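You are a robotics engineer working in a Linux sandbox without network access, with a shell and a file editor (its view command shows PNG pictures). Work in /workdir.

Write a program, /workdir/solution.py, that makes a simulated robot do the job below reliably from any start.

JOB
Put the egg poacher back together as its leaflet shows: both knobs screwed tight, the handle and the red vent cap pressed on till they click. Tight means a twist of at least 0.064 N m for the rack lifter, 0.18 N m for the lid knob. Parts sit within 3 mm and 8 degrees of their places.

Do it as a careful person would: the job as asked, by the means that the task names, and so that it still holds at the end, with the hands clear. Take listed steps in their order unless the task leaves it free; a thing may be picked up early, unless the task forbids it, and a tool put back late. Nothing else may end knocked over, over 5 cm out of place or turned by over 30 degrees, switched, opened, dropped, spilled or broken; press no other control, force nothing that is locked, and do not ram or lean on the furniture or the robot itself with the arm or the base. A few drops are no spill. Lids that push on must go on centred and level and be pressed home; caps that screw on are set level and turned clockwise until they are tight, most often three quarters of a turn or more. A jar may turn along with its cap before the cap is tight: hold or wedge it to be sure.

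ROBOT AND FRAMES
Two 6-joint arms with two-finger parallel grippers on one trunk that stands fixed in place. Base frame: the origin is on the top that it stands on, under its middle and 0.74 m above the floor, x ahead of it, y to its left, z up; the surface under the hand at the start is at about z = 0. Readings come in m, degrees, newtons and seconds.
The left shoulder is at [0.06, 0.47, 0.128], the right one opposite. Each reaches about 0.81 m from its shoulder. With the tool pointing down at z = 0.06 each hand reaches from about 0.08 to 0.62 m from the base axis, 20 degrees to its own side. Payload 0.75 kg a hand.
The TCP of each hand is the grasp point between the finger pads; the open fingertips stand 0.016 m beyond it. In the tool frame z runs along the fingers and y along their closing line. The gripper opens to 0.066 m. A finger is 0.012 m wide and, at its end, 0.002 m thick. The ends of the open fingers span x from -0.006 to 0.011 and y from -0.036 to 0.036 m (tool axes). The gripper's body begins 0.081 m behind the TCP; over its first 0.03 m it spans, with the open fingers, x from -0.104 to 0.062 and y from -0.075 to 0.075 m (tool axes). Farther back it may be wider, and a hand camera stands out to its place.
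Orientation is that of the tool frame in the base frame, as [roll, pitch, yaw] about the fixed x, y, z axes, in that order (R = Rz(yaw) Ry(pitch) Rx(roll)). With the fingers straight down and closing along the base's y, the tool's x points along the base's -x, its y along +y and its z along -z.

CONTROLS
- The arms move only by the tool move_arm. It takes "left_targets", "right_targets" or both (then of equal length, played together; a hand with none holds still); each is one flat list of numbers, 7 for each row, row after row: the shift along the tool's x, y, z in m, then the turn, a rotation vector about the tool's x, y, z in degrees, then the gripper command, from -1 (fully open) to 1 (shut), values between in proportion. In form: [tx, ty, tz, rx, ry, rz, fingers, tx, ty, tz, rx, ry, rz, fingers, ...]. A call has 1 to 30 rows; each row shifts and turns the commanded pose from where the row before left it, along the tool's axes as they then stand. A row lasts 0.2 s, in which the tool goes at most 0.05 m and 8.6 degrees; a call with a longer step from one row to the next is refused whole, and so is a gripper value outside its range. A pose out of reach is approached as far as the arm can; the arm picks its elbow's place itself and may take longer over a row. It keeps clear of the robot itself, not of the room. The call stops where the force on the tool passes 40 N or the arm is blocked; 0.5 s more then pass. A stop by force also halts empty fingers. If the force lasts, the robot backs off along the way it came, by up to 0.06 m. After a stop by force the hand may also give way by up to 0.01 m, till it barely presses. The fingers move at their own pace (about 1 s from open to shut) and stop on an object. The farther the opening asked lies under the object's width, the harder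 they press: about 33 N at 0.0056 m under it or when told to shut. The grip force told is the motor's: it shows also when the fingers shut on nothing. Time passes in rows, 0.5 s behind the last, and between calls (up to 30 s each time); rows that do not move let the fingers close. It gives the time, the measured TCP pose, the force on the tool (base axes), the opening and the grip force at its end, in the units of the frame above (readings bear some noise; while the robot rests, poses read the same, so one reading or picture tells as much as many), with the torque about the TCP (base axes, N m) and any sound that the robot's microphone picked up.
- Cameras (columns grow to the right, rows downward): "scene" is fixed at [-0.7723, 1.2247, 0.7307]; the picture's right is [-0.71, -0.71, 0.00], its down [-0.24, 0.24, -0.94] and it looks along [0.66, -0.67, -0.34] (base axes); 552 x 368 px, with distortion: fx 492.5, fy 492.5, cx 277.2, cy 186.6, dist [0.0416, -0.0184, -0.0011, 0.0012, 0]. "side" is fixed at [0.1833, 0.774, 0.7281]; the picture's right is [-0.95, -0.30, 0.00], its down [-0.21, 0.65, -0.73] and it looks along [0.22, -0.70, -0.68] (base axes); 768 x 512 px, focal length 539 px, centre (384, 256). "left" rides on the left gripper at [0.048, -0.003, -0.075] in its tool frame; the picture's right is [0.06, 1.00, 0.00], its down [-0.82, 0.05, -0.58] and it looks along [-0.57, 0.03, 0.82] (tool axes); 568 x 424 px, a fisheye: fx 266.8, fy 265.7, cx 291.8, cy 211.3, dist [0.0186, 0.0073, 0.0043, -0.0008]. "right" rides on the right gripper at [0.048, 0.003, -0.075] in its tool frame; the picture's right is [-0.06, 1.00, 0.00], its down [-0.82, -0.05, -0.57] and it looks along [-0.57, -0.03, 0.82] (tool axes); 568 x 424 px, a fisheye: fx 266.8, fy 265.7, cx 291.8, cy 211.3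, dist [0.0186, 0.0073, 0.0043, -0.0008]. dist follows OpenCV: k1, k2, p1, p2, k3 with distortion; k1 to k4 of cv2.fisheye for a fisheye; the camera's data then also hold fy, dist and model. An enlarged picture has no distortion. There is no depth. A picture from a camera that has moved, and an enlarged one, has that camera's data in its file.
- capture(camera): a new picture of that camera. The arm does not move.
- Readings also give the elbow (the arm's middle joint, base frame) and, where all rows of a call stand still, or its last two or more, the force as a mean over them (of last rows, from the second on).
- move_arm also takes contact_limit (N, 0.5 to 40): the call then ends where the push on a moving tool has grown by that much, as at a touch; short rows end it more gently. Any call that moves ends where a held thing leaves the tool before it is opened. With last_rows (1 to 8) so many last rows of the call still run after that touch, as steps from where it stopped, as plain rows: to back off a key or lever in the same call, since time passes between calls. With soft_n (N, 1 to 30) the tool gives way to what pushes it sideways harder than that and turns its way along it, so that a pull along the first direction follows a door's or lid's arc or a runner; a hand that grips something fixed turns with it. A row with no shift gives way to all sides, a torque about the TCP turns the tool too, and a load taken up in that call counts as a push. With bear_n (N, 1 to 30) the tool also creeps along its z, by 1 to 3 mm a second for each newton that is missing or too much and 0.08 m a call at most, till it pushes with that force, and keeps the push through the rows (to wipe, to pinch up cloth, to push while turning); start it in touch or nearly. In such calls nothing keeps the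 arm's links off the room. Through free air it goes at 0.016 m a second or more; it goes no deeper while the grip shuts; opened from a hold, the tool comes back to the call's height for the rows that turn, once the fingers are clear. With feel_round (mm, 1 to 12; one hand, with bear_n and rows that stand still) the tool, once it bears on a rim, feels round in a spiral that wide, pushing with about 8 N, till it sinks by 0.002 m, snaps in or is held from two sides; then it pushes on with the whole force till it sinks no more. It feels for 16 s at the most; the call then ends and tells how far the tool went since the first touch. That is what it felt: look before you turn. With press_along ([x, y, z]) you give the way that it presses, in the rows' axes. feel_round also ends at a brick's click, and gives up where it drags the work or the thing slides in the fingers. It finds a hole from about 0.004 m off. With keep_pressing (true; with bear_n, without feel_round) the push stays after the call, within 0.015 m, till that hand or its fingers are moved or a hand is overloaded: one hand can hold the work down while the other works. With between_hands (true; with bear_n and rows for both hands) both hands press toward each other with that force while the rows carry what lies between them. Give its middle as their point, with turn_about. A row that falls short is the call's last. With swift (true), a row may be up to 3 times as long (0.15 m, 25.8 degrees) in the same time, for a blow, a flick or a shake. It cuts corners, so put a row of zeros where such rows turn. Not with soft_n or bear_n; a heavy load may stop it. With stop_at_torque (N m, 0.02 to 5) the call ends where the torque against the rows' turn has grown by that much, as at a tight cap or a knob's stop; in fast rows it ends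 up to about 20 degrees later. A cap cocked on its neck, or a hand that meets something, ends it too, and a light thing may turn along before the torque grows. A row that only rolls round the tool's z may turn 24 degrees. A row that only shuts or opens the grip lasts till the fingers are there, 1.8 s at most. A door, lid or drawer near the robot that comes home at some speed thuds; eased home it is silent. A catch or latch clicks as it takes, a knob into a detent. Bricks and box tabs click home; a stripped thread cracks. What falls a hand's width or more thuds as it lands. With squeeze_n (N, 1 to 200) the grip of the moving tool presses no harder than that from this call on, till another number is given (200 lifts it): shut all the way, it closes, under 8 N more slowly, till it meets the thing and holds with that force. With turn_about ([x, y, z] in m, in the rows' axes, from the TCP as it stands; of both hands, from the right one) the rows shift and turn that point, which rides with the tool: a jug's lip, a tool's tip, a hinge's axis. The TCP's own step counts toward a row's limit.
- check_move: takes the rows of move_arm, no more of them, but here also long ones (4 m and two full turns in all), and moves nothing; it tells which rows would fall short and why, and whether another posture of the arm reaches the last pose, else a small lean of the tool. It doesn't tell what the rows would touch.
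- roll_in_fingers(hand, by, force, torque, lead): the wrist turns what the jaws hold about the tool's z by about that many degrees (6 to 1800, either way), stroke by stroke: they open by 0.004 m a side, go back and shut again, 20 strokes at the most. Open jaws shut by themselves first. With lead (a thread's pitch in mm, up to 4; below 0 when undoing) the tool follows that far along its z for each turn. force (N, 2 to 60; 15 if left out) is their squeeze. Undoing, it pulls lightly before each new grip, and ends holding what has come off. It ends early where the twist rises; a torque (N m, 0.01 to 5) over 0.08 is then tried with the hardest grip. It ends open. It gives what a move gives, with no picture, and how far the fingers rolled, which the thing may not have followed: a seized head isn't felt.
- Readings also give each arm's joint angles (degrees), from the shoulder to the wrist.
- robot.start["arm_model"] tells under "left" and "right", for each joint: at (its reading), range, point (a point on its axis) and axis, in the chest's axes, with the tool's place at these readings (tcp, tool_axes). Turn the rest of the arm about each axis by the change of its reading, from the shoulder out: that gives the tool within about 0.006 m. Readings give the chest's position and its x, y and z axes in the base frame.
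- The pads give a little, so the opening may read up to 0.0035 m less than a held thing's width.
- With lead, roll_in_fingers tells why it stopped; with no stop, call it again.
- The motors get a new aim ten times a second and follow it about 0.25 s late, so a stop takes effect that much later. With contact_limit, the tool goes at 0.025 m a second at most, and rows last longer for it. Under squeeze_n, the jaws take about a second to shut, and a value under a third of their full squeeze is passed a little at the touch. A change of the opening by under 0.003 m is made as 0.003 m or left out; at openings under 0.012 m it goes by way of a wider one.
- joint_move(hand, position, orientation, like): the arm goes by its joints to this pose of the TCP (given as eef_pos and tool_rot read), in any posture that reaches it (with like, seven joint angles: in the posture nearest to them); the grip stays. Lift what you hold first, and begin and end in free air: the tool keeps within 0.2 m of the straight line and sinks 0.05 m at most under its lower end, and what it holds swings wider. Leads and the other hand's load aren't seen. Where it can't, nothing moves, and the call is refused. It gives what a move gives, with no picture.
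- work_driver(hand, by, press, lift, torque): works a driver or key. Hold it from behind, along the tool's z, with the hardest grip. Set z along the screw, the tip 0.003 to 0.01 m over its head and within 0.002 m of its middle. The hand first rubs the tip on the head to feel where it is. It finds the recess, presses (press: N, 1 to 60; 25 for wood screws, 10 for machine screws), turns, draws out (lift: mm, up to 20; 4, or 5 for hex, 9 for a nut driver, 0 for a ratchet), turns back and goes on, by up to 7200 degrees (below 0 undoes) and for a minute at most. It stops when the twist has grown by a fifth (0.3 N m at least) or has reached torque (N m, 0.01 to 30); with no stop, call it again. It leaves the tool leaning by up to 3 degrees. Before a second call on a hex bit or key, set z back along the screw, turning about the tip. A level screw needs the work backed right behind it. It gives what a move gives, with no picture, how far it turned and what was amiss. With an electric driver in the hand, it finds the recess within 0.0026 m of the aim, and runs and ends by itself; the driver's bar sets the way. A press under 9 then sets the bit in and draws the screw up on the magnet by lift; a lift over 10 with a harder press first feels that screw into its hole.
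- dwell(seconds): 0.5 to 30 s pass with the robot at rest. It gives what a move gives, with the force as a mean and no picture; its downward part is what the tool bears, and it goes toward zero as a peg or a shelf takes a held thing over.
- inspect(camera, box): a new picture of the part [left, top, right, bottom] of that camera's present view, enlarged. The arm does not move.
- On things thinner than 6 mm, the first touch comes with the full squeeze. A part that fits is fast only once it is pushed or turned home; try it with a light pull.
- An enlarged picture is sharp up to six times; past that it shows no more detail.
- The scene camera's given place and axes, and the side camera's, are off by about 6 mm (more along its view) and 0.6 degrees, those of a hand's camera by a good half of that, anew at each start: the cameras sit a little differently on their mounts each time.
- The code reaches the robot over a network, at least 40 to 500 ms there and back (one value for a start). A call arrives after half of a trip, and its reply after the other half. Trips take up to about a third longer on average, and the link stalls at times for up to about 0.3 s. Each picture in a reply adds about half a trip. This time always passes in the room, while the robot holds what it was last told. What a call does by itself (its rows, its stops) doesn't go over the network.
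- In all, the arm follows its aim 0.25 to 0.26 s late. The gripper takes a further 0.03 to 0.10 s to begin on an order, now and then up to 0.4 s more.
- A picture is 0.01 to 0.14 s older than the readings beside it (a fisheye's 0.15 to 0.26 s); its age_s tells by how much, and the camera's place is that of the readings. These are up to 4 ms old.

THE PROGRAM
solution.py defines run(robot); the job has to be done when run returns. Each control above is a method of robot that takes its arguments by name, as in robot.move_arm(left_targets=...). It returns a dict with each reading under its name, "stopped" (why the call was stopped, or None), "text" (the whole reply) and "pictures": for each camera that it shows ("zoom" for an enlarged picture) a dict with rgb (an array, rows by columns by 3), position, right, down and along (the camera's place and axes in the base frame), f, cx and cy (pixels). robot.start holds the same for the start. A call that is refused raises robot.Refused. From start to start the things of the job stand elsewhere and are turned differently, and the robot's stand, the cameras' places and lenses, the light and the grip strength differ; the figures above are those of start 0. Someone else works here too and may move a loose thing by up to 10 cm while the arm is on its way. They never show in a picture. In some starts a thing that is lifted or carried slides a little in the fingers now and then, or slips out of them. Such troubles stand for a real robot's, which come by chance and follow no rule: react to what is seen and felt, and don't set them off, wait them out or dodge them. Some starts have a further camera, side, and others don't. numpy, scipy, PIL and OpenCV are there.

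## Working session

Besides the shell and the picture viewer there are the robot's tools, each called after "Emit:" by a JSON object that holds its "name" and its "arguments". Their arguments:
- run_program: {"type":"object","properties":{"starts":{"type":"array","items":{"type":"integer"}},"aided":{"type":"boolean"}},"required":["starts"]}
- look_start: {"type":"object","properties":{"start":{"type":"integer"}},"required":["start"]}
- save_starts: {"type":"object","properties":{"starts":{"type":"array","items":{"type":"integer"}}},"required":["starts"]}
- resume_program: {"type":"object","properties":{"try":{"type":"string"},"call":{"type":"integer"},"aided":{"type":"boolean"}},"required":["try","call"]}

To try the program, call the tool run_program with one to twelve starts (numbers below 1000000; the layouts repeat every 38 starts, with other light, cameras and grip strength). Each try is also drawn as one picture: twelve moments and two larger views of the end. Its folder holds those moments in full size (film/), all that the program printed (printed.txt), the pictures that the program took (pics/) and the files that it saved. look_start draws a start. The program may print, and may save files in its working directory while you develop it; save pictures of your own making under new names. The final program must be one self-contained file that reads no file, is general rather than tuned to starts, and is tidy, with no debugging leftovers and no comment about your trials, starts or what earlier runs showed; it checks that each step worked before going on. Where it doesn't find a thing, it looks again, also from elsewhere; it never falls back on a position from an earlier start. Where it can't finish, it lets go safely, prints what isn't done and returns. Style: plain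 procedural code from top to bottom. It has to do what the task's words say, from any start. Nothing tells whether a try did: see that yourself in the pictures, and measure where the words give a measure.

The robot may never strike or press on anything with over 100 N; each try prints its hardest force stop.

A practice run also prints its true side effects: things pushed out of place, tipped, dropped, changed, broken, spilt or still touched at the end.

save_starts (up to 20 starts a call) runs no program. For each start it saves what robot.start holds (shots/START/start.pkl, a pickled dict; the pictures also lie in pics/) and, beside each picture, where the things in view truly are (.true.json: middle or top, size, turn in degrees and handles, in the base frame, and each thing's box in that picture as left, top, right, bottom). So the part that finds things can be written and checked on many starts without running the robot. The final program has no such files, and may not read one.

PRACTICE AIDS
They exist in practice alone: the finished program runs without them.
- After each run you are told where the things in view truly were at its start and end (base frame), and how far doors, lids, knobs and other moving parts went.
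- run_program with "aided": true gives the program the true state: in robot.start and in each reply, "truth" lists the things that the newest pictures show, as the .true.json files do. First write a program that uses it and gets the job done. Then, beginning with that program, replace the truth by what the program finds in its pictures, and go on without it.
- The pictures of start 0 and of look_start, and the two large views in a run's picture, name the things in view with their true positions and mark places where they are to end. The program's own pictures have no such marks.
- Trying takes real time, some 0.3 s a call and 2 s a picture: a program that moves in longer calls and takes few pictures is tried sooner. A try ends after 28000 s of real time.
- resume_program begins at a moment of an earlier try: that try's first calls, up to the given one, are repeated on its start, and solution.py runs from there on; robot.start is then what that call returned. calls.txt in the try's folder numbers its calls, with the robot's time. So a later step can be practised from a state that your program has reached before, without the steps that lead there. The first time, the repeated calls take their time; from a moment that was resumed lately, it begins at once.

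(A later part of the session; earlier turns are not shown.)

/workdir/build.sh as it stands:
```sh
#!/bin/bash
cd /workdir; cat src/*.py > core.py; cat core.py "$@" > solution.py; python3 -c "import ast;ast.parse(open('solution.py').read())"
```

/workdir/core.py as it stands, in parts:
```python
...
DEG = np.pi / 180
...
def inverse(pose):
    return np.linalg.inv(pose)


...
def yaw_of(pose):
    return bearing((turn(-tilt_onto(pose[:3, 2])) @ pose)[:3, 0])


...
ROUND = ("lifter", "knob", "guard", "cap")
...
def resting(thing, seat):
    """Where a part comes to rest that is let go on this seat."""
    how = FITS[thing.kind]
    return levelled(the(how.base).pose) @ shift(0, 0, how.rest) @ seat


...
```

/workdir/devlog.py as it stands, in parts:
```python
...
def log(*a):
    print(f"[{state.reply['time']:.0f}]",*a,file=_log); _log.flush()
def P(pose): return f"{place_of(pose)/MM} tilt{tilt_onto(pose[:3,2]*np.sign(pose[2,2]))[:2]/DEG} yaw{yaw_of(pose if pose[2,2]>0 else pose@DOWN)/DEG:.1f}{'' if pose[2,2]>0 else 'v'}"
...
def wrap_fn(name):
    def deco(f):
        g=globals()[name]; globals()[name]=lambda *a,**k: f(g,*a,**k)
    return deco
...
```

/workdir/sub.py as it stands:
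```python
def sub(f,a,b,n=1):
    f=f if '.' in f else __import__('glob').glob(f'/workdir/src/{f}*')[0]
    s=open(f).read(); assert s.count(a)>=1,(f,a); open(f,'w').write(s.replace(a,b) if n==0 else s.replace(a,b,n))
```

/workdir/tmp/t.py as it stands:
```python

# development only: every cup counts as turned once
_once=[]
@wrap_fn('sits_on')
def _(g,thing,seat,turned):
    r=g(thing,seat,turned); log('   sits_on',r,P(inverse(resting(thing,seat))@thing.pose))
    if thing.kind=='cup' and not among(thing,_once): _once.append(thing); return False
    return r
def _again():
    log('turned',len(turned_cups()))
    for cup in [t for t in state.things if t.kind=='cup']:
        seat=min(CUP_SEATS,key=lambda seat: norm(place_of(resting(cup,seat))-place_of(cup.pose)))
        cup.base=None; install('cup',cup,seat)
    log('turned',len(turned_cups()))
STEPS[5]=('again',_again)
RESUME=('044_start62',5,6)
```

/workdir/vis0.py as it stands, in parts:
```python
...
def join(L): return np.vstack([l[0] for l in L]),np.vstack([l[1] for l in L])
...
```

```bash
cd /workdir && grep -E "sits_on|turned|PICK|TROUBLE|sink|refit|held|call|exam" runs/058_start62/log.txt | cut -c1-230 | awk 'NR<=90'
```

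```text
[838] #2 exam rack True 0.87 key 0.69 [ 0.8 -0.2 -0.5] -> [385.6 -36.7  41.5] tilt[-0.  0.] yaw-174.5 true[-1 -2 -1] t0
[838] turned 0
[851] #4 exam cup True 0.87 key 0.7 [1.6 1.6 1.2] -> [424.3 -66.8  24.8] tilt[-0.   0.1] yaw-36.6 true[ 0 -4  1] t0
[862] #6 exam rack True 0.89 key 0.7 [-0.8  0.2  0.6] -> [384.7 -36.6  42.1] tilt[-0.  0.] yaw-174.8 true[ 0 -2 -2] t0
[862]    sits_on True [-0.2  2.1  0.2] tilt[-0.1  0.1] yaw3.2
[862] PICK cup right cost 15.8 w0.003 [451.  -84.6  74.2] tilt[ 8.  -5.8] yaw53.4v => [448.8 -87.9  74. ] tilt[ 7.7 -6.4] yaw50.2v
[870] #7 refit cup 0.93 [ 0.1  0.2 -0. ] -> [424.4 -66.6  24.7] tilt[-0.2  0.2] yaw-39.5
[880]   sink True [ 0.4 -0.2 -0.4] 30:4 22:4 11:5 5:5 2:5 0:6
[884] #8 held cup 0.77 [-1.1 -0.3 -0.1] [-0.2  0.3  0.5] w 0.0027 true[-2 -5  1] t1
[890] #9 held cup 0.64 [0.8 0.1 0.3] [ 0.2 -0.2  1.4] w 0.0027 true[-2 -4  0] t2
[891] #10 refit rack 0.81 [1.8 1.7 0.5] -> [386.6 -34.9  42.6] tilt[ 0.  -0.2] yaw-174.1
[896]   sink True [ 0.6 -0.7  0.5] 13:6 4:4 -0:4
[897] #11 held cup 0.74 [0. 0. 0.] [0. 0. 0.] w 0.0027 true[-2 -5  0] t1
[903]   sink True [-0.   0.7 -0.5] 24:3 13:5 6:4 3:4 0:4
[911] #12 refit rack 0.73 [-0.  -0.4 -0.4] -> [386.5 -35.3  42.2] tilt[0.  0.2] yaw-174.8
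[911] #13 refit cup 0.88 [-0.2 -0.3  0.1] -> [424.8 -67.6  24.8] tilt[-0.2  0.6] yaw-40.4
[911]    sits_on True [ 0.  -0.3  0.1] tilt[-0.6  0.3] yaw-0.7
[924] #15 exam cup True 0.88 key 0.89 [ 0.8 -0.7  0.3] -> [353.3 -77.1  25.8] tilt[0.  0.1] yaw-128.2 true[-1 -3  0] t0
[935] #17 exam rack True 0.83 key 0.67 [-2.3 -1.5  0.1] -> [384.3 -36.8  42.3] tilt[-0. -0.] yaw-175.1 true[ 0 -3 -2] t0
[935]    sits_on True [0.7 2.2 0.9] tilt[-0.1 -0. ] yaw1.8
[935] PICK cup right cost 41.8 w0.003 [ 330.8 -100.1   74.8] tilt[0.  0.1] yaw141.8v => [328.8 -97.3  73.8] tilt[-0. -0.] yaw139.9v
[944] #18 refit cup 0.94 [-0.3  0.8 -0.1] -> [353.  -76.3  25.6] tilt[-0.   0.3] yaw-129.0
[956]   sink True [-0.2 -0.1  0.1] 48:4 42:5 31:5 19:6 10:4 4:4 1:4 -0:5
[961] #19 held cup 0.78 [ 0.1  0.3 -0.1] [0.2 0.2 0.6] w 0.0027 true[-3 -4  0] t1
[966] #20 held cup 0.70 [0. 0. 0.] [ 0. -0. -0.] w 0.0027 true[-3 -4 -1] t2
[968] #21 refit rack 0.81 [ 1.  -0.8 -0.4] -> [385.3 -37.6  41.9] tilt[0.1 0. ] yaw-174.7
[974]   sink True [ 0.6  0.  -0.8] 12:6 5:6 3:6 1:5
[975] #22 held cup 0.76 [0. 0. 0.] [ 0. -0. -0.] w 0.0027 true[-3 -4  0] t1
[979]   sink True [ 0.2 -0.1 -1.1] 20:5 11:5 4:5 1:14
[987] #23 refit rack 0.73 [-2.7 -4.   0.6] -> [382.6 -41.7  42.5] tilt[-0.   0.3] yaw-173.9
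[987] #24 refit cup 0.89 [-2.3 -1.2  0.4] -> [348.8 -81.8  25.4] tilt[0.1 0.7] yaw-130.3
[987]    sits_on True [ 2.4 -1.   0.4] tilt[-0.6 -0.4] yaw-1.4
[998] #26 exam cup True 0.90 key 0.82 [ 1.4 -1.   0.7] -> [413.   -2.4  25.1] tilt[0.  0.1] yaw50.2 true[ 0 -4  0] t0
[1009] #28 exam rack True 0.93 key 0.68 [-1.1  0.2 -0.4] -> [380.5 -42.   42.1] tilt[ 0. -0.] yaw-174.0 true[ 0 -3 -2] t0
[1009]    sits_on True [ 1.2 -0.4  0.5] tilt[0.1 0.1] yaw-0.8
[1009] PICK cup left cost 43.0 w0.003 [433.2  22.4  74.6] tilt[-12.8 -15.2] yaw-39.8v => [431.7  22.   74.2] tilt[-12.6 -15.5] yaw-39.0v
[1020] #29 refit cup 0.88 [ 0.3 -1.8 -0.5] -> [413.3  -4.2  24.6] tilt[0.2 0.1] yaw50.4
[1030]   sink True [-0.3  0.   0.2] 40:5 28:6 17:6 7:6 3:6 -0:4
[1034] #30 held cup 0.68 [ 0.8  0.6 -0.2] [0.2 0.6 0. ] w 0.0027 true[ 0 -2  0] t1
[1041] #31 held cup 0.49 [0. 0. 0.] [ 0. -0. -0.] w 0.0027 true[ 0 -2  0] t1
[1042] #32 refit rack 0.72 [ 1.7 -2.9 -0.8] -> [382.2 -44.9  41.4] tilt[-0.4 -0.3] yaw-174.0
[1048]   sink True [-1.4 -0.   0.3] 10:6 4:5 -0:4
[1049] #33 held cup 0.70 [ 0.  -0.  -0.3] [-0.5 -0.1  0.1] w 0.0027 true[ 0 -2  0] t1
[1057]   sink True [-0.8 -0.5 -1.2] 25:5 13:5 7:6 4:6 1:2 1:7 1:8
[1065] #34 refit rack 0.58 [ 1.5 -0.6 -0.5] -> [383.6 -45.5  40.9] tilt[-0.6  0. ] yaw-173.9
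[1065] #35 refit cup 0.84 [-0.7  1.   1.3] -> [414.3  -5.5  24.6] tilt[ 0.3 -0.1] yaw52.4
[1065]    sits_on True [0.3 1.2 1.3] tilt[ 0.1 -0.3] yaw1.3
[1078] #37 exam cup True 0.92 key 0.8 [0.2 1.3 0.9] -> [343.  -13.4  24.4] tilt[-0.  0.] yaw142.6 true[ 0 -1  1] t0
[1088] #39 exam rack True 0.98 key 0.72 [-0.9  1.3 -0.4] -> [382.7 -44.2  40.5] tilt[ 0. -0.] yaw-84.0 true[-2 -1  0] t0
[1088]    sits_on False [-48.9 -50.2   1.4] tilt[ 0. -0.] yaw-88.4
[1088] PICK cup right cost 41.7 w0.003 [319.7   8.8  73.4] tilt[-0.  0.] yaw52.6v => [ 328.4 -105.8   71.9] tilt[ 0. -0.] yaw141.0v
[1100] #40 refit cup 0.93 [0.2 1.6 1.6] -> [343.1 -11.8  26. ] tilt[0.1 0.2] yaw141.3
[1107]   sink True [0.4 1.2 0.3] 33:6 23:5 11:6 4:5 -0:-1
[1112] #41 held cup 0.73 [-0.   0.2 -0.1] [-0.   0.4 -0.8] w 0.0027 true[-1 -2 -1] t1
[1120] #42 held cup 0.68 [0. 0. 0.] [ 0.  0. -0.] w 0.0027 true[-3 -4  0] t2
[1121] #43 refit rack 0.72 [0.1 3.4 0.8] -> [382.8 -40.8  41.3] tilt[0.2 0.1] yaw-83.8
[1128]   sink True [-0.5 -0.1 -0.6] 11:4 6:5 3:5 1:4
[1129] #44 held cup 0.59 [0. 0. 0.] [ 0.  0. -0.] w 0.0027 true[-3 -4  0] t1
[1132]   sink False [ -0.9  -0.9 -20.2] 22:6 20:21
   call 892 {'bear_n': 10, 'feel_round': 3} | the right tool went since the first touch: [-0.0001, -0.0013, 0.0]
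[1159] #45 held cup 0.68 [0. 0. 0.] [ 0.  0. -0.] w 0.0027 true[-2 -4  1] t1
[1160] #46 refit rack 0.81 [0.2 0.6 0.7] -> [383.  -40.2  42. ] tilt[0.3 0.1] yaw-83.8
[1166]   sink True [ 0.6  0.1 -0.5] 11:5 6:5 3:5 0:6
[1167] #47 held cup 0.63 [0. 0. 0.] [ 0.  0. -0.] w 0.0027 true[-2 -4  0] t1
[1169]   sink False [ -0.5  -0.6 -19. ] 21:6 19:20
   call 916 {'bear_n': 10, 'feel_round': 3} | the right tool went since the first touch: [-0.0004, -0.0019, -0.0001]
[1197] #48 held cup 0.65 [0. 0. 0.] [ 0.  0. -0.] w 0.0027 true[-3 -4  1] t1
[1198] #49 refit rack 0.83 [ 0.3 -1.   0.2] -> [383.3 -41.2  42.2] tilt[0.5 0.2] yaw-83.5
[1204]   sink True [ 0.6  0.2 -1.1] 12:5 6:5 2:2 1:4
[1206] #50 held cup 0.63 [0. 0. 0.] [ 0.  0. -0.] w 0.0027 true[-2 -4  0] t0
[1208]   sink False [ -0.1  -1.2 -19. ] 22:5 19:20
   call 941 {'bear_n': 10, 'feel_round': 3} | the right tool went since the first touch: [-0.0002, -0.0009, 0.0]
[1228] TROUBLE the cup did not go onto the rack [ 328.8 -105.7  100.8] tilt[-0.5  0.6] yaw140.8v F[-5.3, -7.7, -4.6] T[0.35, -0.09, -0.01] w0.0027 
[1242]   sink True [-0.1 -0.9 -0.3] 17:6 8:5 6:5 2:6 0:7
[1257] #53 exam pan True 0.93 key 0.65 [-2.   0.1  0.3] -> [383.6 -41.3  13.7] tilt[0.  0.4] yaw-82.0 true[  1 -19  -2] t0
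[1268] #55 exam cup True 0.85 key 0.8 [-0.4 -0.9  0.5] -> [ 258.8 -181.5   12.7] tilt[0.  0.1] yaw147.4 true[-4 -3  0] t0
[1268] PICK cup right cost 1.3 w0.003 [ 233.8 -161.3   61.8] tilt[0.  0.1] yaw57.4v => [ 328.6 -103.8   74.1] tilt[0.5 0.6] yaw142.0v
[1274] #56 refit cup 0.94 [-0.2  0.5  0.1] -> [ 258.6 -181.    12.9] tilt[0.1 0.4] yaw148.2
[1283]   sink True [-0.3  0.1  0.1] 37:6 25:6 13:6 7:6 3:6 1:6 -0:5
[1288] #57 held cup 0.84 [ 0.3  0.4 -0.4] [ 0.7 -0.  -0.5] w 0.0027 true[-5 -3  0] t0
[1295] #58 held cup 0.77 [0. 0. 0.] [-0. -0.  0.] w 0.0027 true[-3 -4  0] t1
[1296] #59 refit rack 0.85 [ 2.4 -0.6  0.2] -> [383.9 -41.8  42.7] tilt[0.6 0.7] yaw-82.7
[1302]   sink True [ 1.1  0.5 -0.8] 9:5 4:5 1:5
[1303] #60 held cup 0.64 [0. 0. 0.] [-0. -0.  0.] w 0.0027 true[-2 -4  0] t0
[1309]   sink False [ -1.4  -0.7 -18.1] 23:5 18:20
   call 1018 {'bear_n': 10, 'feel_round': 3} | the right tool went since the first touch: [0.0007, -0.0001, 0.0001]
[1335] #61 held cup 0.68 [0. 0. 0.] [-0. -0.  0.] w 0.0027 true[-3 -4  0] t1
[1337] #62 refit rack 0.86 [-0.1 -1.7  0.4] -> [383.8 -43.4  43.1] tilt[0.7 0.7] yaw-82.5
[1344]   sink True [-0.   0.3 -0.5] 13:5 7:5 2:5 1:5
[1345] #63 held cup 0.64 [-0.2  0.1 -0.2] [ 0.4 -1.2  0.6] w 0.0027 true[-2 -4 -1] t0
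```

```bash
cd /workdir && ./py - <<'EOF'
from sub import sub
sub('25','"rack": np.arange(0, 90, 5)','"rack": np.arange(-40, 41, 5)')
EOF
./build.sh; ./py tmp/exam.py rack '044_*/*exam_rack.pkl' | tail -8;  ./build.sh devlog.py tmp/t.py
```

```text
none 044_start62/010_exam_rack sh0.10 k-1.00 ye1 e[58  9 -1] tilt0/0 guess[58  9 -1] 1s
none 044_start64/010_exam_rack sh0.10 k-1.00 ye1 e[-68  -7  -1] tilt0/0 guess[-68  -7  -1] 1s
43 total time 40.058202266693115
rack False 12 share [0.68 0.71 0.78] key [0.79 0.84 0.88] yaw [-0.8 -0.3  0.4  1.1  1.1]
rack True 29 share [0.56 0.7  0.84] key [0.4  0.51 0.63] yaw [-0.7 -0.5  0.3  0.9  1.5]
```

Emit:
{"name": "resume_program", "arguments": {"try": "044_start62", "call": 621, "aided": true}}

```text
start 62: the program ran to its end; ended at 1179 s after 315 calls; force stops 0; side effects: none; picture: runs/059_start62/film.png
truly, at the start (base frame, m): poacher pan middle [0.405, -0.051, 0.041], turned -90.0 degrees; poacher rack middle [0.304, -0.374, 0.022], turned -133.0 degrees; poaching cup middle [0.207, 0.302, 0.034], turned 103.0 degrees; poaching cup middle [0.287, 0.424, 0.028], turned -152.0 degrees; poaching cup middle [0.235, 0.061, 0.034], turned -65.0 degrees; poaching cup middle [0.235, -0.041, 0.034], turned -100.0 degrees; poacher lid middle [0.41, 0.2, 0.032], turned -90.0 degrees; finger guard middle [0.108, -0.087, 0.004], turned 114.0 degrees; rack lifter middle [0.265, -0.16, 0.024], turned -90.0 degrees; lid knob middle [0.49, -0.18, 0.027], turned -90.0 degrees; vent cap middle [0.38, 0.346, 0.02], turned -25.0 degrees; poacher handle middle [0.48, -0.311, 0.021], turned -90.0 degrees; poacher board middle [0.35, -0.035, 0.006], turned -90.0 degrees; egg poacher leaflet middle [0.644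, 0.185, 0.133], turned -90.0 degrees; grease filter leaflet middle [0.644, -0.255, 0.133], turned -90.0 degrees
truly, at the end (base frame, m): poacher pan middle [0.384, -0.061, 0.041], turned -84.0 degrees; poacher rack middle [0.382, -0.046, 0.05], turned -85.0 degrees; poaching cup middle [0.414, -0.009, 0.047], turned -41.0 degrees; poaching cup middle [0.345, -0.015, 0.047], turned 47.0 degrees; poaching cup middle [0.349, -0.084, 0.047], turned 139.0 degrees; poaching cup middle [0.42, -0.079, 0.047], turned -130.0 degrees; poacher lid middle [0.41, 0.2, 0.032], turned -90.0 degrees; finger guard middle [0.108, -0.087, 0.004], turned 114.0 degrees; rack lifter middle [0.382, -0.046, 0.061], turned -99.0 degrees; lid knob middle [0.49, -0.18, 0.027], turned -90.0 degrees; vent cap middle [0.38, 0.346, 0.02], turned -25.0 degrees; poacher handle middle [0.402, -0.223, 0.057], turned -83.0 degrees; grease filter leaflet middle [0.644, -0.255, 0.133], turned -90.0 degrees; egg poacher leaflet middle [0.644, 0.185, 0.133], turned -90.0 degrees; poacher board middle [0.35, -0.035, 0.006], turned -90.0 degrees
The egg poacher is put together.
```

```bash
cd /workdir && cat >> devlog.py <<'EOF'
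@wrap_fn('sits_on')
def _(g,thing,seat,turned):
    r=g(thing,seat,turned); m=inverse(resting(thing,seat))@thing.pose
    if abs(yaw_of(m))<40*DEG or thing.kind in ROUND and seat[0,0]>.999: log('   sits_on',thing.kind,r,P(m))
    return r
@wrap_fn('turned_cups')
def _(g): r=g(); log('TURNED',len(r)); return r
EOF
cat > judge.py <<'EOF'
"""judge.py RUN: prints the troubles and retries in the logs of a batch"""
import sys,glob,re
for d in sorted(glob.glob(f'runs/{sys.argv[1]}_*')):
    L=open(d+'/log.txt').read().split('\n')
    picks=[l.split()[2] for l in L if ' PICK ' in l]
    odd=[re.sub(r' \[.*','',l) for l in L if re.search('TROUBLE|TURNED [1-9]|sits_on \w+ False|pop|Error|leant|passed|thud|crack',l)]
    print(d[5:],'picks',len(picks),'snaps',sum('snap' in l for l in L),'feel',sum('feel_round' in l for l in L),'|',' ; '.join(o.strip()[:70] for o in odd))
EOF
./build.sh devlog.py
```

```text
(no output)
```

Emit:
{"name": "run_program", "arguments": {"starts": [66,67,68,69,70,71,72,73,74,75,39,41], "aided": true}}

```text
start 66: the program ran to its end; ended at 556 s after 401 calls; force stops 0; side effects: none; picture: runs/060_start66/film.png
truly, at the start (base frame, m): poacher pan middle [0.405, -0.001, 0.041], turned -90.0 degrees; poacher rack middle [0.275, -0.25, 0.022], turned -90.0 degrees; poaching cup middle [0.181, 0.356, 0.034], turned -70.0 degrees; poaching cup middle [0.235, 0.213, 0.034], turned -125.0 degrees; poaching cup middle [0.235, 0.111, 0.034], turned -65.0 degrees; poaching cup middle [0.121, 0.075, 0.022], turned 99.0 degrees; poacher lid middle [0.41, 0.25, 0.032], turned -90.0 degrees; finger guard middle [0.131, -0.037, 0.004], turned -164.0 degrees; rack lifter middle [0.403, -0.351, 0.024], turned -17.0 degrees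; lid knob middle [0.412, -0.207, 0.027], turned -55.0 degrees; vent cap middle [0.385, 0.385, 0.02], turned -12.0 degrees; poacher handle middle [0.482, -0.208, 0.021], turned 104.0 degrees; poacher board middle [0.35, 0.015, 0.006], turned -90.0 degrees; grease filter leaflet middle [0.644, -0.205, 0.133], turned -90.0 degrees; egg poacher leaflet middle [0.644, 0.235, 0.133], turned -90.0 degrees
truly, at the end (base frame, m): poacher pan middle [0.365, -0.026, 0.041], turned -89.0 degrees; poacher rack middle [0.364, -0.008, 0.05], turned -89.0 degrees; poaching cup middle [0.181, 0.356, 0.034], turned -70.0 degrees; poaching cup middle [0.235, 0.213, 0.034], turned -125.0 degrees; poaching cup middle [0.235, 0.111, 0.034], turned -65.0 degrees; poaching cup middle [0.401, -0.044, 0.047], turned -134.0 degrees; poacher lid middle [0.41, 0.25, 0.032], turned -90.0 degrees; finger guard middle [0.131, -0.037, 0.004], turned -164.0 degrees; rack lifter middle [0.403, -0.351, 0.024], turned -17.0 degrees; lid knob middle [0.412, -0.207, 0.027], turned -55.0 degrees; vent cap middle [0.385, 0.385, 0.02], turned -12.0 degrees; poacher handle middle [0.368, -0.189, 0.057], turned -89.0 degrees; egg poacher leaflet middle [0.644, 0.235, 0.133], turned -90.0 degrees; grease filter leaflet middle [0.644, -0.205, 0.133], turned -90.0 degrees; poacher board middle [0.35, 0.015, 0.006], turned -90.0 degrees
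fitting the cup: the cup can't be taken as it lies
fitting the cup: the cup can't be taken as it lies
fitting the cup: the cup can't be taken as it lies
fitting the cup: the cup can't be taken as it lies
fitting the cup: the cup can't be taken as it lies
Stopped: fitting the cup could not be done. Not done: the cups, the rack lifter, the lid, the vent cap, the finger guard, the lid knob.

start 67: the program ran to its end; ended at 1410 s after 1086 calls; force stops 0; side effects: none; picture: runs/060_start67/film.png
truly, at the start (base frame, m): poacher pan middle [0.405, -0.001, 0.041], turned -90.0 degrees; poacher rack middle [0.276, -0.32, 0.022], turned -70.0 degrees; poaching cup middle [0.177, 0.341, 0.034], turned -11.0 degrees; poaching cup middle [0.235, 0.213, 0.034], turned -125.0 degrees; poaching cup middle [0.235, 0.111, 0.034], turned -65.0 degrees; poaching cup middle [0.116, -0.075, 0.022], turned -20.0 degrees; poacher lid middle [0.41, 0.25, 0.032], turned -90.0 degrees; finger guard middle [0.104, 0.116, 0.004], turned 23.0 degrees; rack lifter middle [0.494, -0.157, 0.024], turned -163.0 degrees; lid knob middle [0.442, -0.227, 0.027], turned 15.0 degrees; vent cap middle [0.359, 0.382, 0.02], turned -90.0 degrees; poacher handle middle [0.461, -0.358, 0.021], turned -86.0 degrees; poacher board middle [0.35, 0.015, 0.006], turned -90.0 degrees; grease filter leaflet middle [0.644, -0.205, 0.133], turned -90.0 degrees; egg poacher leaflet middle [0.644, 0.235, 0.133], turned -90.0 degrees
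truly, at the end (base frame, m): poacher pan middle [0.379, -0.049, 0.041], turned -93.0 degrees; poacher rack middle [0.381, -0.032, 0.05], turned -2.0 degrees; poaching cup middle [0.345, 0.006, 0.047], turned 41.0 degrees; poaching cup middle [0.418, 0.002, 0.047], turned -47.0 degrees; poaching cup middle [0.342, -0.068, 0.047], turned 135.0 degrees; poaching cup middle [0.417, -0.071, 0.047], turned -138.0 degrees; poacher lid middle [0.378, -0.034, 0.084], turned -96.0 degrees; finger guard middle [0.378, -0.035, 0.09], turned -26.0 degrees; rack lifter middle [0.381, -0.032, 0.061], turned -119.0 degrees; lid knob middle [0.378, -0.034, 0.108], turned 24.0 degrees; vent cap middle [0.424, -0.039, 0.096], turned -110.0 degrees; poacher handle middle [0.37, -0.212, 0.057], turned -93.0 degrees; egg poacher leaflet middle [0.644, 0.235, 0.133], turned -90.0 degrees; grease filter leaflet middle [0.644, -0.205, 0.133], turned -90.0 degrees; poacher board middle [0.35, 0.015, 0.006], turned -90.0 degrees
The egg poacher is put together.

start 68: the program ran to its end; ended at 1413 s after 1060 calls; force stops 0; side effects: none; picture: runs/060_start68/film.png
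truly, at the start (base frame, m): poacher pan middle [0.405, -0.051, 0.041], turned -90.0 degrees; poacher rack middle [0.275, -0.3, 0.022], turned -90.0 degrees; poaching cup middle [0.221, 0.331, 0.034], turned 113.0 degrees; poaching cup middle [0.197, 0.191, 0.034], turned 82.0 degrees; poaching cup middle [0.11, 0.094, 0.022], turned -96.0 degrees; poaching cup middle [0.235, -0.041, 0.034], turned -100.0 degrees; poacher lid middle [0.41, 0.2, 0.032], turned -90.0 degrees; finger guard middle [0.134, -0.084, 0.004], turned -96.0 degrees; rack lifter middle [0.205, -0.181, 0.024], turned 69.0 degrees; lid knob middle [0.469, -0.228, 0.027], turned 148.0 degrees; vent cap middle [0.344, 0.319, 0.02], turned 2.0 degrees; poacher handle middle [0.46, -0.312, 0.021], turned -21.0 degrees; poacher board middle [0.35, -0.035, 0.006], turned -90.0 degrees; egg poacher leaflet middle [0.644, 0.185, 0.133], turned -90.0 degrees; grease filter leaflet middle [0.644, -0.255, 0.133], turned -90.0 degrees
truly, at the end (base frame, m): poacher pan middle [0.396, -0.056, 0.041], turned -86.0 degrees; poacher rack middle [0.396, -0.038, 0.05], turned -86.0 degrees; poaching cup middle [0.357, -0.004, 0.047], turned 49.0 degrees; poaching cup middle [0.428, 0.0, 0.047], turned -44.0 degrees; poaching cup middle [0.361, -0.077, 0.047], turned 141.0 degrees; poaching cup middle [0.435, -0.07, 0.047], turned -131.0 degrees; poacher lid middle [0.396, -0.038, 0.084], turned -86.0 degrees; finger guard middle [0.395, -0.038, 0.09], turned -113.0 degrees; rack lifter middle [0.396, -0.038, 0.061], turned 54.0 degrees; lid knob middle [0.396, -0.038, 0.108], turned 144.0 degrees; vent cap middle [0.442, -0.035, 0.096], turned -33.0 degrees; poacher handle middle [0.406, -0.218, 0.057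], turned -87.0 degrees; grease filter leaflet middle [0.644, -0.255, 0.133], turned -90.0 degrees; egg poacher leaflet middle [0.644, 0.185, 0.133], turned -90.0 degrees; poacher board middle [0.35, -0.035, 0.006], turned -90.0 degrees
fitting the lid: the lid is no longer where it was
The egg poacher is put together.

start 69: the program ran to its end; ended at 1553 s after 1178 calls; force stops 0; side effects: none; picture: runs/060_start69/film.png
truly, at the start (base frame, m): poacher pan middle [0.405, -0.001, 0.041], turned -90.0 degrees; poacher rack middle [0.312, -0.348, 0.022], turned -74.0 degrees; poaching cup middle [0.144, 0.348, 0.022], turned 53.0 degrees; poaching cup middle [0.235, 0.213, 0.034], turned -125.0 degrees; poaching cup middle [0.126, 0.167, 0.022], turned 173.0 degrees; poaching cup middle [0.235, 0.009, 0.034], turned -100.0 degrees; poacher lid middle [0.41, 0.25, 0.032], turned -90.0 degrees; finger guard middle [0.111, 0.008, 0.004], turned -136.0 degrees; rack lifter middle [0.375, -0.193, 0.024], turned 2.0 degrees; lid knob middle [0.206, -0.133, 0.027], turned 65.0 degrees; vent cap middle [0.4, 0.41, 0.02], turned 61.0 degrees; poacher handle middle [0.463, -0.357, 0.021], turned -84.0 degrees; poacher board middle [0.35, 0.015, 0.006], turned -90.0 degrees; egg poacher leaflet middle [0.641, 0.248, 0.133], turned -90.0 degrees; grease filter leaflet middle [0.644, -0.205, 0.133], turned -90.0 degrees
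truly, at the end (base frame, m): poacher pan middle [0.378, -0.038, 0.041], turned -91.0 degrees; poacher rack middle [0.381, -0.022, 0.05], turned -93.0 degrees; poaching cup middle [0.346, 0.016, 0.047], turned 44.0 degrees; poaching cup middle [0.419, 0.013, 0.047], turned -48.0 degrees; poaching cup middle [0.343, -0.055, 0.047], turned 133.0 degrees; poaching cup middle [0.416, -0.059, 0.047], turned -138.0 degrees; poacher lid middle [0.377, -0.021, 0.084], turned -92.0 degrees; finger guard middle [0.377, -0.021, 0.09], turned -45.0 degrees; rack lifter middle [0.381, -0.022, 0.061], turned 13.0 degrees; lid knob middle [0.377, -0.021, 0.108], turned 29.0 degrees; vent cap middle [0.423, -0.023, 0.096], turned 12.0 degrees; poacher handle middle [0.374, -0.201, 0.057], turned -92.0 degrees; egg poacher leaflet middle [0.641, 0.248, 0.133], turned -90.0 degrees; grease filter leaflet middle [0.644, -0.205, 0.133], turned -90.0 degrees
fitting the handle: the handle is no longer where it was
fitting the cup: the cup does not lie in the fingers as it should
The egg poacher is put together.

start 70: the program ran to its end; ended at 1313 s after 1087 calls; force stops 0; side effects: none; picture: runs/060_start70/film.png
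truly, at the start (base frame, m): poacher pan middle [0.409, 0.0, 0.041], turned -90.0 degrees; poacher rack middle [0.28, -0.249, 0.022], turned -90.0 degrees; poaching cup middle [0.216, 0.354, 0.034], turned -171.0 degrees; poaching cup middle [0.211, 0.239, 0.034], turned 11.0 degrees; poaching cup middle [0.11, 0.083, 0.022], turned 105.0 degrees; poaching cup middle [0.239, 0.009, 0.034], turned -100.0 degrees; poacher lid middle [0.413, 0.251, 0.032], turned -90.0 degrees; finger guard middle [0.209, -0.08, 0.016], turned -90.0 degrees; rack lifter middle [0.404, -0.301, 0.024], turned -79.0 degrees; lid knob middle [0.414, -0.196, 0.027], turned 120.0 degrees; vent cap middle [0.435, 0.386, 0.02], turned 17.0 degrees; poacher handle middle [0.485, -0.259, 0.021], turned -90.0 degrees; poacher board middle [0.354, 0.016, 0.006], turned -90.0 degrees; egg poacher leaflet middle [0.644, 0.235, 0.133], turned -90.0 degrees; grease filter leaflet middle [0.644, -0.205, 0.133], turned -90.0 degrees
truly, at the end (base frame, m): poacher pan middle [0.365, -0.033, 0.041], turned -92.0 degrees; poacher rack middle [0.366, -0.015, 0.05], turned -92.0 degrees; poaching cup middle [0.331, 0.021, 0.047], turned 46.0 degrees; poaching cup middle [0.401, 0.019, 0.047], turned -46.0 degrees; poaching cup middle [0.401, -0.054, 0.047], turned -134.0 degrees; poaching cup middle [0.328, -0.051, 0.047], turned 131.0 degrees; poacher lid middle [0.366, -0.018, 0.084], turned -94.0 degrees; finger guard middle [0.365, -0.018, 0.09], turned -105.0 degrees; rack lifter middle [0.366, -0.015, 0.061], turned -60.0 degrees; lid knob middle [0.366, -0.018, 0.108], turned 116.0 degrees; vent cap middle [0.412, -0.022, 0.096], turned -32.0 degrees; poacher handle middle [0.359, -0.195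, 0.057], turned -92.0 degrees; egg poacher leaflet middle [0.644, 0.235, 0.133], turned -90.0 degrees; grease filter leaflet middle [0.644, -0.205, 0.133], turned -90.0 degrees; poacher board middle [0.354, 0.016, 0.006], turned -90.0 degrees
The egg poacher is put together.

start 71: the program ran to its end; ended at 1447 s after 1135 calls; force stops 0; side effects: none; picture: runs/060_start71/film.png
truly, at the start (base frame, m): poacher pan middle [0.405, -0.001, 0.041], turned -90.0 degrees; poacher rack middle [0.285, -0.325, 0.022], turned 3.0 degrees; poaching cup middle [0.244, 0.373, 0.034], turned -88.0 degrees; poaching cup middle [0.198, 0.254, 0.034], turned 43.0 degrees; poaching cup middle [0.122, -0.03, 0.022], turned -25.0 degrees; poaching cup middle [0.235, 0.009, 0.034], turned -100.0 degrees; poacher lid middle [0.41, 0.25, 0.032], turned -90.0 degrees; finger guard middle [0.075, 0.109, 0.004], turned 141.0 degrees; rack lifter middle [0.406, -0.199, 0.024], turned -26.0 degrees; lid knob middle [0.49, -0.13, 0.027], turned -90.0 degrees; vent cap middle [0.288, 0.221, 0.02], turned 94.0 degrees; poacher handle middle [0.473, -0.29, 0.021], turned -75.0 degrees; poacher board middle [0.35, 0.015, 0.006], turned -90.0 degrees; egg poacher leaflet middle [0.644, 0.235, 0.133], turned -90.0 degrees; grease filter leaflet middle [0.644, -0.205, 0.133], turned -90.0 degrees
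truly, at the end (base frame, m): poacher pan middle [0.385, -0.04, 0.041], turned -94.0 degrees; poacher rack middle [0.387, -0.023, 0.05], turned 87.0 degrees; poaching cup middle [0.351, 0.016, 0.047], turned 41.0 degrees; poaching cup middle [0.423, 0.012, 0.047], turned -47.0 degrees; poaching cup middle [0.422, -0.061, 0.047], turned -137.0 degrees; poaching cup middle [0.349, -0.058, 0.047], turned 135.0 degrees; poacher lid middle [0.387, -0.022, 0.084], turned -93.0 degrees; finger guard middle [0.386, -0.021, 0.09], turned 170.0 degrees; rack lifter middle [0.387, -0.023, 0.061], turned -15.0 degrees; lid knob middle [0.387, -0.022, 0.108], turned -128.0 degrees; vent cap middle [0.433, -0.024, 0.096], turned 70.0 degrees; poacher handle middle [0.374, -0.202, 0.057], turned -94.0 degrees; egg poacher leaflet middle [0.644, 0.235, 0.133], turned -90.0 degrees; grease filter leaflet middle [0.644, -0.205, 0.133], turned -90.0 degrees; poacher board middle [0.35, 0.015, 0.006], turned -90.0 degrees
fitting the cup: the rack is no longer where it was
The egg poacher is put together.

start 72: the program ran to its end; ended at 1510 s after 1190 calls; force stops 0; side effects: none; picture: runs/060_start72/film.png
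truly, at the start (base frame, m): poacher pan middle [0.405, -0.001, 0.041], turned -90.0 degrees; poacher rack middle [0.275, -0.25, 0.022], turned -90.0 degrees; poaching cup middle [0.149, 0.348, 0.022], turned -52.0 degrees; poaching cup middle [0.235, 0.213, 0.034], turned -125.0 degrees; poaching cup middle [0.115, 0.071, 0.022], turned 83.0 degrees; poaching cup middle [0.235, 0.009, 0.034], turned -100.0 degrees; poacher lid middle [0.41, 0.25, 0.032], turned -90.0 degrees; finger guard middle [0.1, -0.025, 0.004], turned -170.0 degrees; rack lifter middle [0.422, -0.149, 0.024], turned 148.0 degrees; lid knob middle [0.415, -0.31, 0.027], turned -130.0 degrees; vent cap middle [0.374, 0.469, 0.008], turned -157.0 degrees; poacher handle middle [0.48, -0.26, 0.021], turned -90.0 degrees; poacher board middle [0.35, 0.015, 0.006], turned -90.0 degrees; grease filter leaflet middle [0.644, -0.205, 0.133], turned -90.0 degrees; egg poacher leaflet middle [0.644, 0.235, 0.133], turned -90.0 degrees
truly, at the end (base frame, m): poacher pan middle [0.371, -0.049, 0.041], turned -93.0 degrees; poacher rack middle [0.371, -0.033, 0.05], turned -93.0 degrees; poaching cup middle [0.336, 0.005, 0.047], turned 41.0 degrees; poaching cup middle [0.409, 0.003, 0.047], turned -47.0 degrees; poaching cup middle [0.333, -0.066, 0.047], turned 131.0 degrees; poaching cup middle [0.405, -0.07, 0.047], turned -138.0 degrees; poacher lid middle [0.371, -0.031, 0.084], turned -94.0 degrees; finger guard middle [0.371, -0.031, 0.09], turned 100.0 degrees; rack lifter middle [0.371, -0.033, 0.061], turned 145.0 degrees; lid knob middle [0.371, -0.031, 0.108], turned -106.0 degrees; vent cap middle [0.417, -0.034, 0.096], turned 69.0 degrees; poacher handle middle [0.362, -0.211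, 0.057], turned -93.0 degrees; egg poacher leaflet middle [0.644, 0.235, 0.133], turned -90.0 degrees; grease filter leaflet middle [0.644, -0.205, 0.133], turned -90.0 degrees; poacher board middle [0.35, 0.015, 0.006], turned -90.0 degrees
The egg poacher is put together.

start 73: the program ran to its end; ended at 1531 s after 1094 calls; force stops 0; side effects: none; picture: runs/060_start73/film.png
truly, at the start (base frame, m): poacher pan middle [0.405, -0.001, 0.041], turned -90.0 degrees; poacher rack middle [0.344, -0.239, 0.022], turned 179.0 degrees; poaching cup middle [0.221, 0.341, 0.034], turned 149.0 degrees; poaching cup middle [0.402, 0.408, 0.034], turned 118.0 degrees; poaching cup middle [0.235, 0.111, 0.034], turned -65.0 degrees; poaching cup middle [0.235, 0.009, 0.034], turned -100.0 degrees; poacher lid middle [0.41, 0.25, 0.032], turned -90.0 degrees; finger guard middle [0.1, -0.073, 0.004], turned 79.0 degrees; rack lifter middle [0.265, -0.11, 0.024], turned -90.0 degrees; lid knob middle [0.49, -0.13, 0.027], turned -90.0 degrees; vent cap middle [0.28, 0.252, 0.02], turned 45.0 degrees; poacher handle middle [0.48, -0.261, 0.021], turned -90.0 degrees; poacher board middle [0.35, 0.015, 0.006], turned -90.0 degrees; egg poacher leaflet middle [0.644, 0.235, 0.133], turned -90.0 degrees; grease filter leaflet middle [0.644, -0.205, 0.133], turned -90.0 degrees
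truly, at the end (base frame, m): poacher pan middle [0.379, -0.035, 0.041], turned -93.0 degrees; poacher rack middle [0.38, -0.017, 0.05], turned 177.0 degrees; poaching cup middle [0.418, 0.017, 0.047], turned -48.0 degrees; poaching cup middle [0.346, 0.021, 0.047], turned 42.0 degrees; poaching cup middle [0.342, -0.053, 0.047], turned 132.0 degrees; poaching cup middle [0.415, -0.056, 0.047], turned -139.0 degrees; poacher lid middle [0.381, -0.017, 0.084], turned -93.0 degrees; finger guard middle [0.381, -0.017, 0.09], turned 62.0 degrees; rack lifter middle [0.38, -0.017, 0.061], turned -92.0 degrees; lid knob middle [0.381, -0.017, 0.108], turned -125.0 degrees; vent cap middle [0.427, -0.019, 0.096], turned 28.0 degrees; poacher handle middle [0.371, -0.197, 0.058], turned -92.0 degrees; egg poacher leaflet middle [0.644, 0.235, 0.133], turned -90.0 degrees; grease filter leaflet middle [0.644, -0.205, 0.133], turned -90.0 degrees; poacher board middle [0.35, 0.015, 0.006], turned -90.0 degrees
fitting the cup: the cup is no longer where it was
The egg poacher is put together.

start 74: the program ran to its end; ended at 1392 s after 1163 calls; force stops 0; side effects: none; picture: runs/060_start74/film.png
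truly, at the start (base frame, m): poacher pan middle [0.405, -0.001, 0.041], turned -90.0 degrees; poacher rack middle [0.319, -0.337, 0.022], turned 9.0 degrees; poaching cup middle [0.153, 0.35, 0.027], turned -41.0 degrees; poaching cup middle [0.235, 0.213, 0.034], turned -125.0 degrees; poaching cup middle [0.235, 0.111, 0.034], turned -65.0 degrees; poaching cup middle [0.235, 0.009, 0.034], turned -100.0 degrees; poacher lid middle [0.41, 0.25, 0.032], turned -90.0 degrees; finger guard middle [0.113, 0.08, 0.004], turned -145.0 degrees; rack lifter middle [0.398, -0.187, 0.024], turned 61.0 degrees; lid knob middle [0.348, -0.169, 0.027], turned -90.0 degrees; vent cap middle [0.291, 0.445, 0.02], turned 168.0 degrees; poacher handle middle [0.504, -0.283, 0.021], turned 104.0 degrees; poacher board middle [0.35, 0.015, 0.006], turned -90.0 degrees; egg poacher leaflet middle [0.644, 0.235, 0.133], turned -90.0 degrees; grease filter leaflet middle [0.644, -0.205, 0.133], turned -90.0 degrees
truly, at the end (base frame, m): poacher pan middle [0.393, -0.052, 0.041], turned -92.0 degrees; poacher rack middle [0.395, -0.034, 0.05], turned -1.0 degrees; poaching cup middle [0.358, 0.002, 0.047], turned 45.0 degrees; poaching cup middle [0.43, 0.001, 0.047], turned -45.0 degrees; poaching cup middle [0.357, -0.071, 0.047], turned 137.0 degrees; poaching cup middle [0.43, -0.07, 0.047], turned -135.0 degrees; poacher lid middle [0.395, -0.035, 0.084], turned -91.0 degrees; finger guard middle [0.395, -0.036, 0.09], turned 170.0 degrees; rack lifter middle [0.395, -0.034, 0.061], turned 60.0 degrees; lid knob middle [0.395, -0.035, 0.108], turned -81.0 degrees; vent cap middle [0.441, -0.036, 0.096], turned -149.0 degrees; poacher handle middle [0.387, -0.215, 0.057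], turned -92.0 degrees; grease filter leaflet middle [0.644, -0.205, 0.133], turned -90.0 degrees; egg poacher leaflet middle [0.644, 0.235, 0.133], turned -90.0 degrees
The egg poacher is put together.

start 75: the program ran to its end; ended at 1911 s after 1240 calls; force stops 0; side effects: none; picture: runs/060_start75/film.png
truly, at the start (base frame, m): poacher pan middle [0.405, -0.001, 0.041], turned -90.0 degrees; poacher rack middle [0.275, -0.25, 0.022], turned -90.0 degrees; poaching cup middle [0.234, 0.354, 0.034], turned 92.0 degrees; poaching cup middle [0.235, 0.213, 0.034], turned -125.0 degrees; poaching cup middle [0.235, 0.111, 0.034], turned -65.0 degrees; poaching cup middle [0.235, 0.009, 0.034], turned -100.0 degrees; poacher lid middle [0.41, 0.25, 0.032], turned -90.0 degrees; finger guard middle [0.132, -0.055, 0.004], turned 98.0 degrees; rack lifter middle [0.433, -0.178, 0.024], turned 37.0 degrees; lid knob middle [0.503, -0.219, 0.027], turned -102.0 degrees; vent cap middle [0.337, 0.437, 0.02], turned 113.0 degrees; poacher handle middle [0.45, -0.32, 0.021], turned -138.0 degrees; poacher board middle [0.35, 0.015, 0.006], turned -90.0 degrees; grease filter leaflet middle [0.644, -0.205, 0.133], turned -90.0 degrees; egg poacher leaflet middle [0.644, 0.235, 0.133], turned -90.0 degrees
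truly, at the end (base frame, m): poacher pan middle [0.384, -0.041, 0.041], turned -95.0 degrees; poacher rack middle [0.384, -0.024, 0.05], turned -93.0 degrees; poaching cup middle [0.35, 0.013, 0.047], turned 42.0 degrees; poaching cup middle [0.422, 0.009, 0.047], turned -48.0 degrees; poaching cup middle [0.345, -0.058, 0.047], turned 134.0 degrees; poaching cup middle [0.419, -0.063, 0.047], turned -142.0 degrees; poacher lid middle [0.384, -0.023, 0.084], turned -96.0 degrees; finger guard middle [0.384, -0.023, 0.09], turned -1.0 degrees; rack lifter middle [0.384, -0.024, 0.061], turned 50.0 degrees; lid knob middle [0.384, -0.023, 0.108], turned -65.0 degrees; vent cap middle [0.43, -0.028, 0.096], turned 30.0 degrees; poacher handle middle [0.37, -0.203, 0.057], turned -95.0 degrees; egg poacher leaflet middle [0.644, 0.235, 0.133], turned -90.0 degrees; grease filter leaflet middle [0.644, -0.205, 0.133], turned -90.0 degrees; poacher board middle [0.35, 0.015, 0.006], turned -90.0 degrees
fitting the lid: the lid is no longer where it was
fitting the lid: the lid slipped out of the fingers
fitting the guard: the guard slipped out of the fingers
The egg poacher is put together.

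start 39: the program ran to its end; ended at 1568 s after 1111 calls; force stops 0; side effects: none; picture: runs/060_start39/film.png
truly, at the start (base frame, m): poacher pan middle [0.405, -0.001, 0.041], turned -90.0 degrees; poacher rack middle [0.319, -0.306, 0.022], turned 155.0 degrees; poaching cup middle [0.244, 0.38, 0.034], turned -38.0 degrees; poaching cup middle [0.207, 0.231, 0.034], turned 0.0 degrees; poaching cup middle [0.235, 0.111, 0.034], turned -65.0 degrees; poaching cup middle [0.235, 0.009, 0.034], turned -100.0 degrees; poacher lid middle [0.41, 0.25, 0.032], turned -90.0 degrees; finger guard middle [0.115, -0.064, 0.004], turned -30.0 degrees; rack lifter middle [0.253, -0.137, 0.024], turned 27.0 degrees; lid knob middle [0.49, -0.13, 0.027], turned -90.0 degrees; vent cap middle [0.374, 0.422, 0.02], turned -92.0 degrees; poacher handle middle [0.48, -0.26, 0.021], turned -90.0 degrees; poacher board middle [0.35, 0.015, 0.006], turned -90.0 degrees; grease filter leaflet middle [0.644, -0.205, 0.133], turned -90.0 degrees; egg poacher leaflet middle [0.644, 0.235, 0.133], turned -90.0 degrees
truly, at the end (base frame, m): poacher pan middle [0.376, -0.038, 0.041], turned -89.0 degrees; poacher rack middle [0.376, -0.021, 0.05], turned -178.0 degrees; poaching cup middle [0.337, 0.014, 0.047], turned 47.0 degrees; poaching cup middle [0.41, 0.017, 0.047], turned -41.0 degrees; poaching cup middle [0.34, -0.06, 0.047], turned 136.0 degrees; poaching cup middle [0.414, -0.055, 0.047], turned -130.0 degrees; poacher lid middle [0.375, -0.02, 0.084], turned -89.0 degrees; finger guard middle [0.375, -0.019, 0.09], turned -48.0 degrees; rack lifter middle [0.376, -0.021, 0.061], turned 14.0 degrees; lid knob middle [0.375, -0.02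, 0.108], turned -106.0 degrees; vent cap middle [0.421, -0.019, 0.096], turned -136.0 degrees; poacher handle middle [0.381, -0.201, 0.057], turned -88.0 degrees; egg poacher leaflet middle [0.644, 0.235, 0.133], turned -90.0 degrees; grease filter leaflet middle [0.644, -0.205, 0.133], turned -90.0 degrees; poacher board middle [0.35, 0.015, 0.006], turned -90.0 degrees
The egg poacher is put together.

start 41: the program ran to its end; ended at 1871 s after 1161 calls; force stops 0; side effects: none; picture: runs/060_start41/film.png
truly, at the start (base frame, m): poacher pan middle [0.405, -0.001, 0.041], turned -90.0 degrees; poacher rack middle [0.274, -0.328, 0.022], turned -91.0 degrees; poaching cup middle [0.259, 0.372, 0.034], turned -178.0 degrees; poaching cup middle [0.235, 0.213, 0.034], turned -125.0 degrees; poaching cup middle [0.122, 0.016, 0.022], turned -123.0 degrees; poaching cup middle [0.235, 0.009, 0.034], turned -100.0 degrees; poacher lid middle [0.41, 0.25, 0.032], turned -90.0 degrees; finger guard middle [0.106, -0.081, 0.004], turned 176.0 degrees; rack lifter middle [0.439, -0.192, 0.024], turned -114.0 degrees; lid knob middle [0.423, -0.301, 0.027], turned 85.0 degrees; vent cap middle [0.325, 0.464, 0.008], turned 29.0 degrees; poacher handle middle [0.477, -0.342, 0.021], turned 89.0 degrees; poacher board middle [0.35, 0.015, 0.006], turned -90.0 degrees; grease filter leaflet middle [0.644, -0.205, 0.133], turned -90.0 degrees; egg poacher leaflet middle [0.644, 0.235, 0.133], turned -90.0 degrees
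truly, at the end (base frame, m): poacher pan middle [0.383, -0.038, 0.041], turned -93.0 degrees; poacher rack middle [0.384, -0.021, 0.05], turned -3.0 degrees; poaching cup middle [0.35, 0.015, 0.047], turned 41.0 degrees; poaching cup middle [0.421, 0.013, 0.047], turned -48.0 degrees; poaching cup middle [0.419, -0.059, 0.047], turned -137.0 degrees; poaching cup middle [0.346, -0.056, 0.047], turned 135.0 degrees; poacher lid middle [0.385, -0.021, 0.084], turned -94.0 degrees; finger guard middle [0.385, -0.022, 0.09], turned 173.0 degrees; rack lifter middle [0.384, -0.021, 0.061], turned 162.0 degrees; lid knob middle [0.385, -0.021, 0.108], turned 90.0 degrees; vent cap middle [0.431, -0.024, 0.096], turned 69.0 degrees; poacher handle middle [0.374, -0.201, 0.057], turned -93.0 degrees; egg poacher leaflet middle [0.644, 0.235, 0.133], turned -90.0 degrees; grease filter leaflet middle [0.644, -0.205, 0.133], turned -90.0 degrees; poacher board middle [0.35, 0.015, 0.006], turned -90.0 degrees
fitting the lifter: the lifter is no longer where it was
fitting the lifter: the lifter is no longer where it was
The egg poacher is put together.
```

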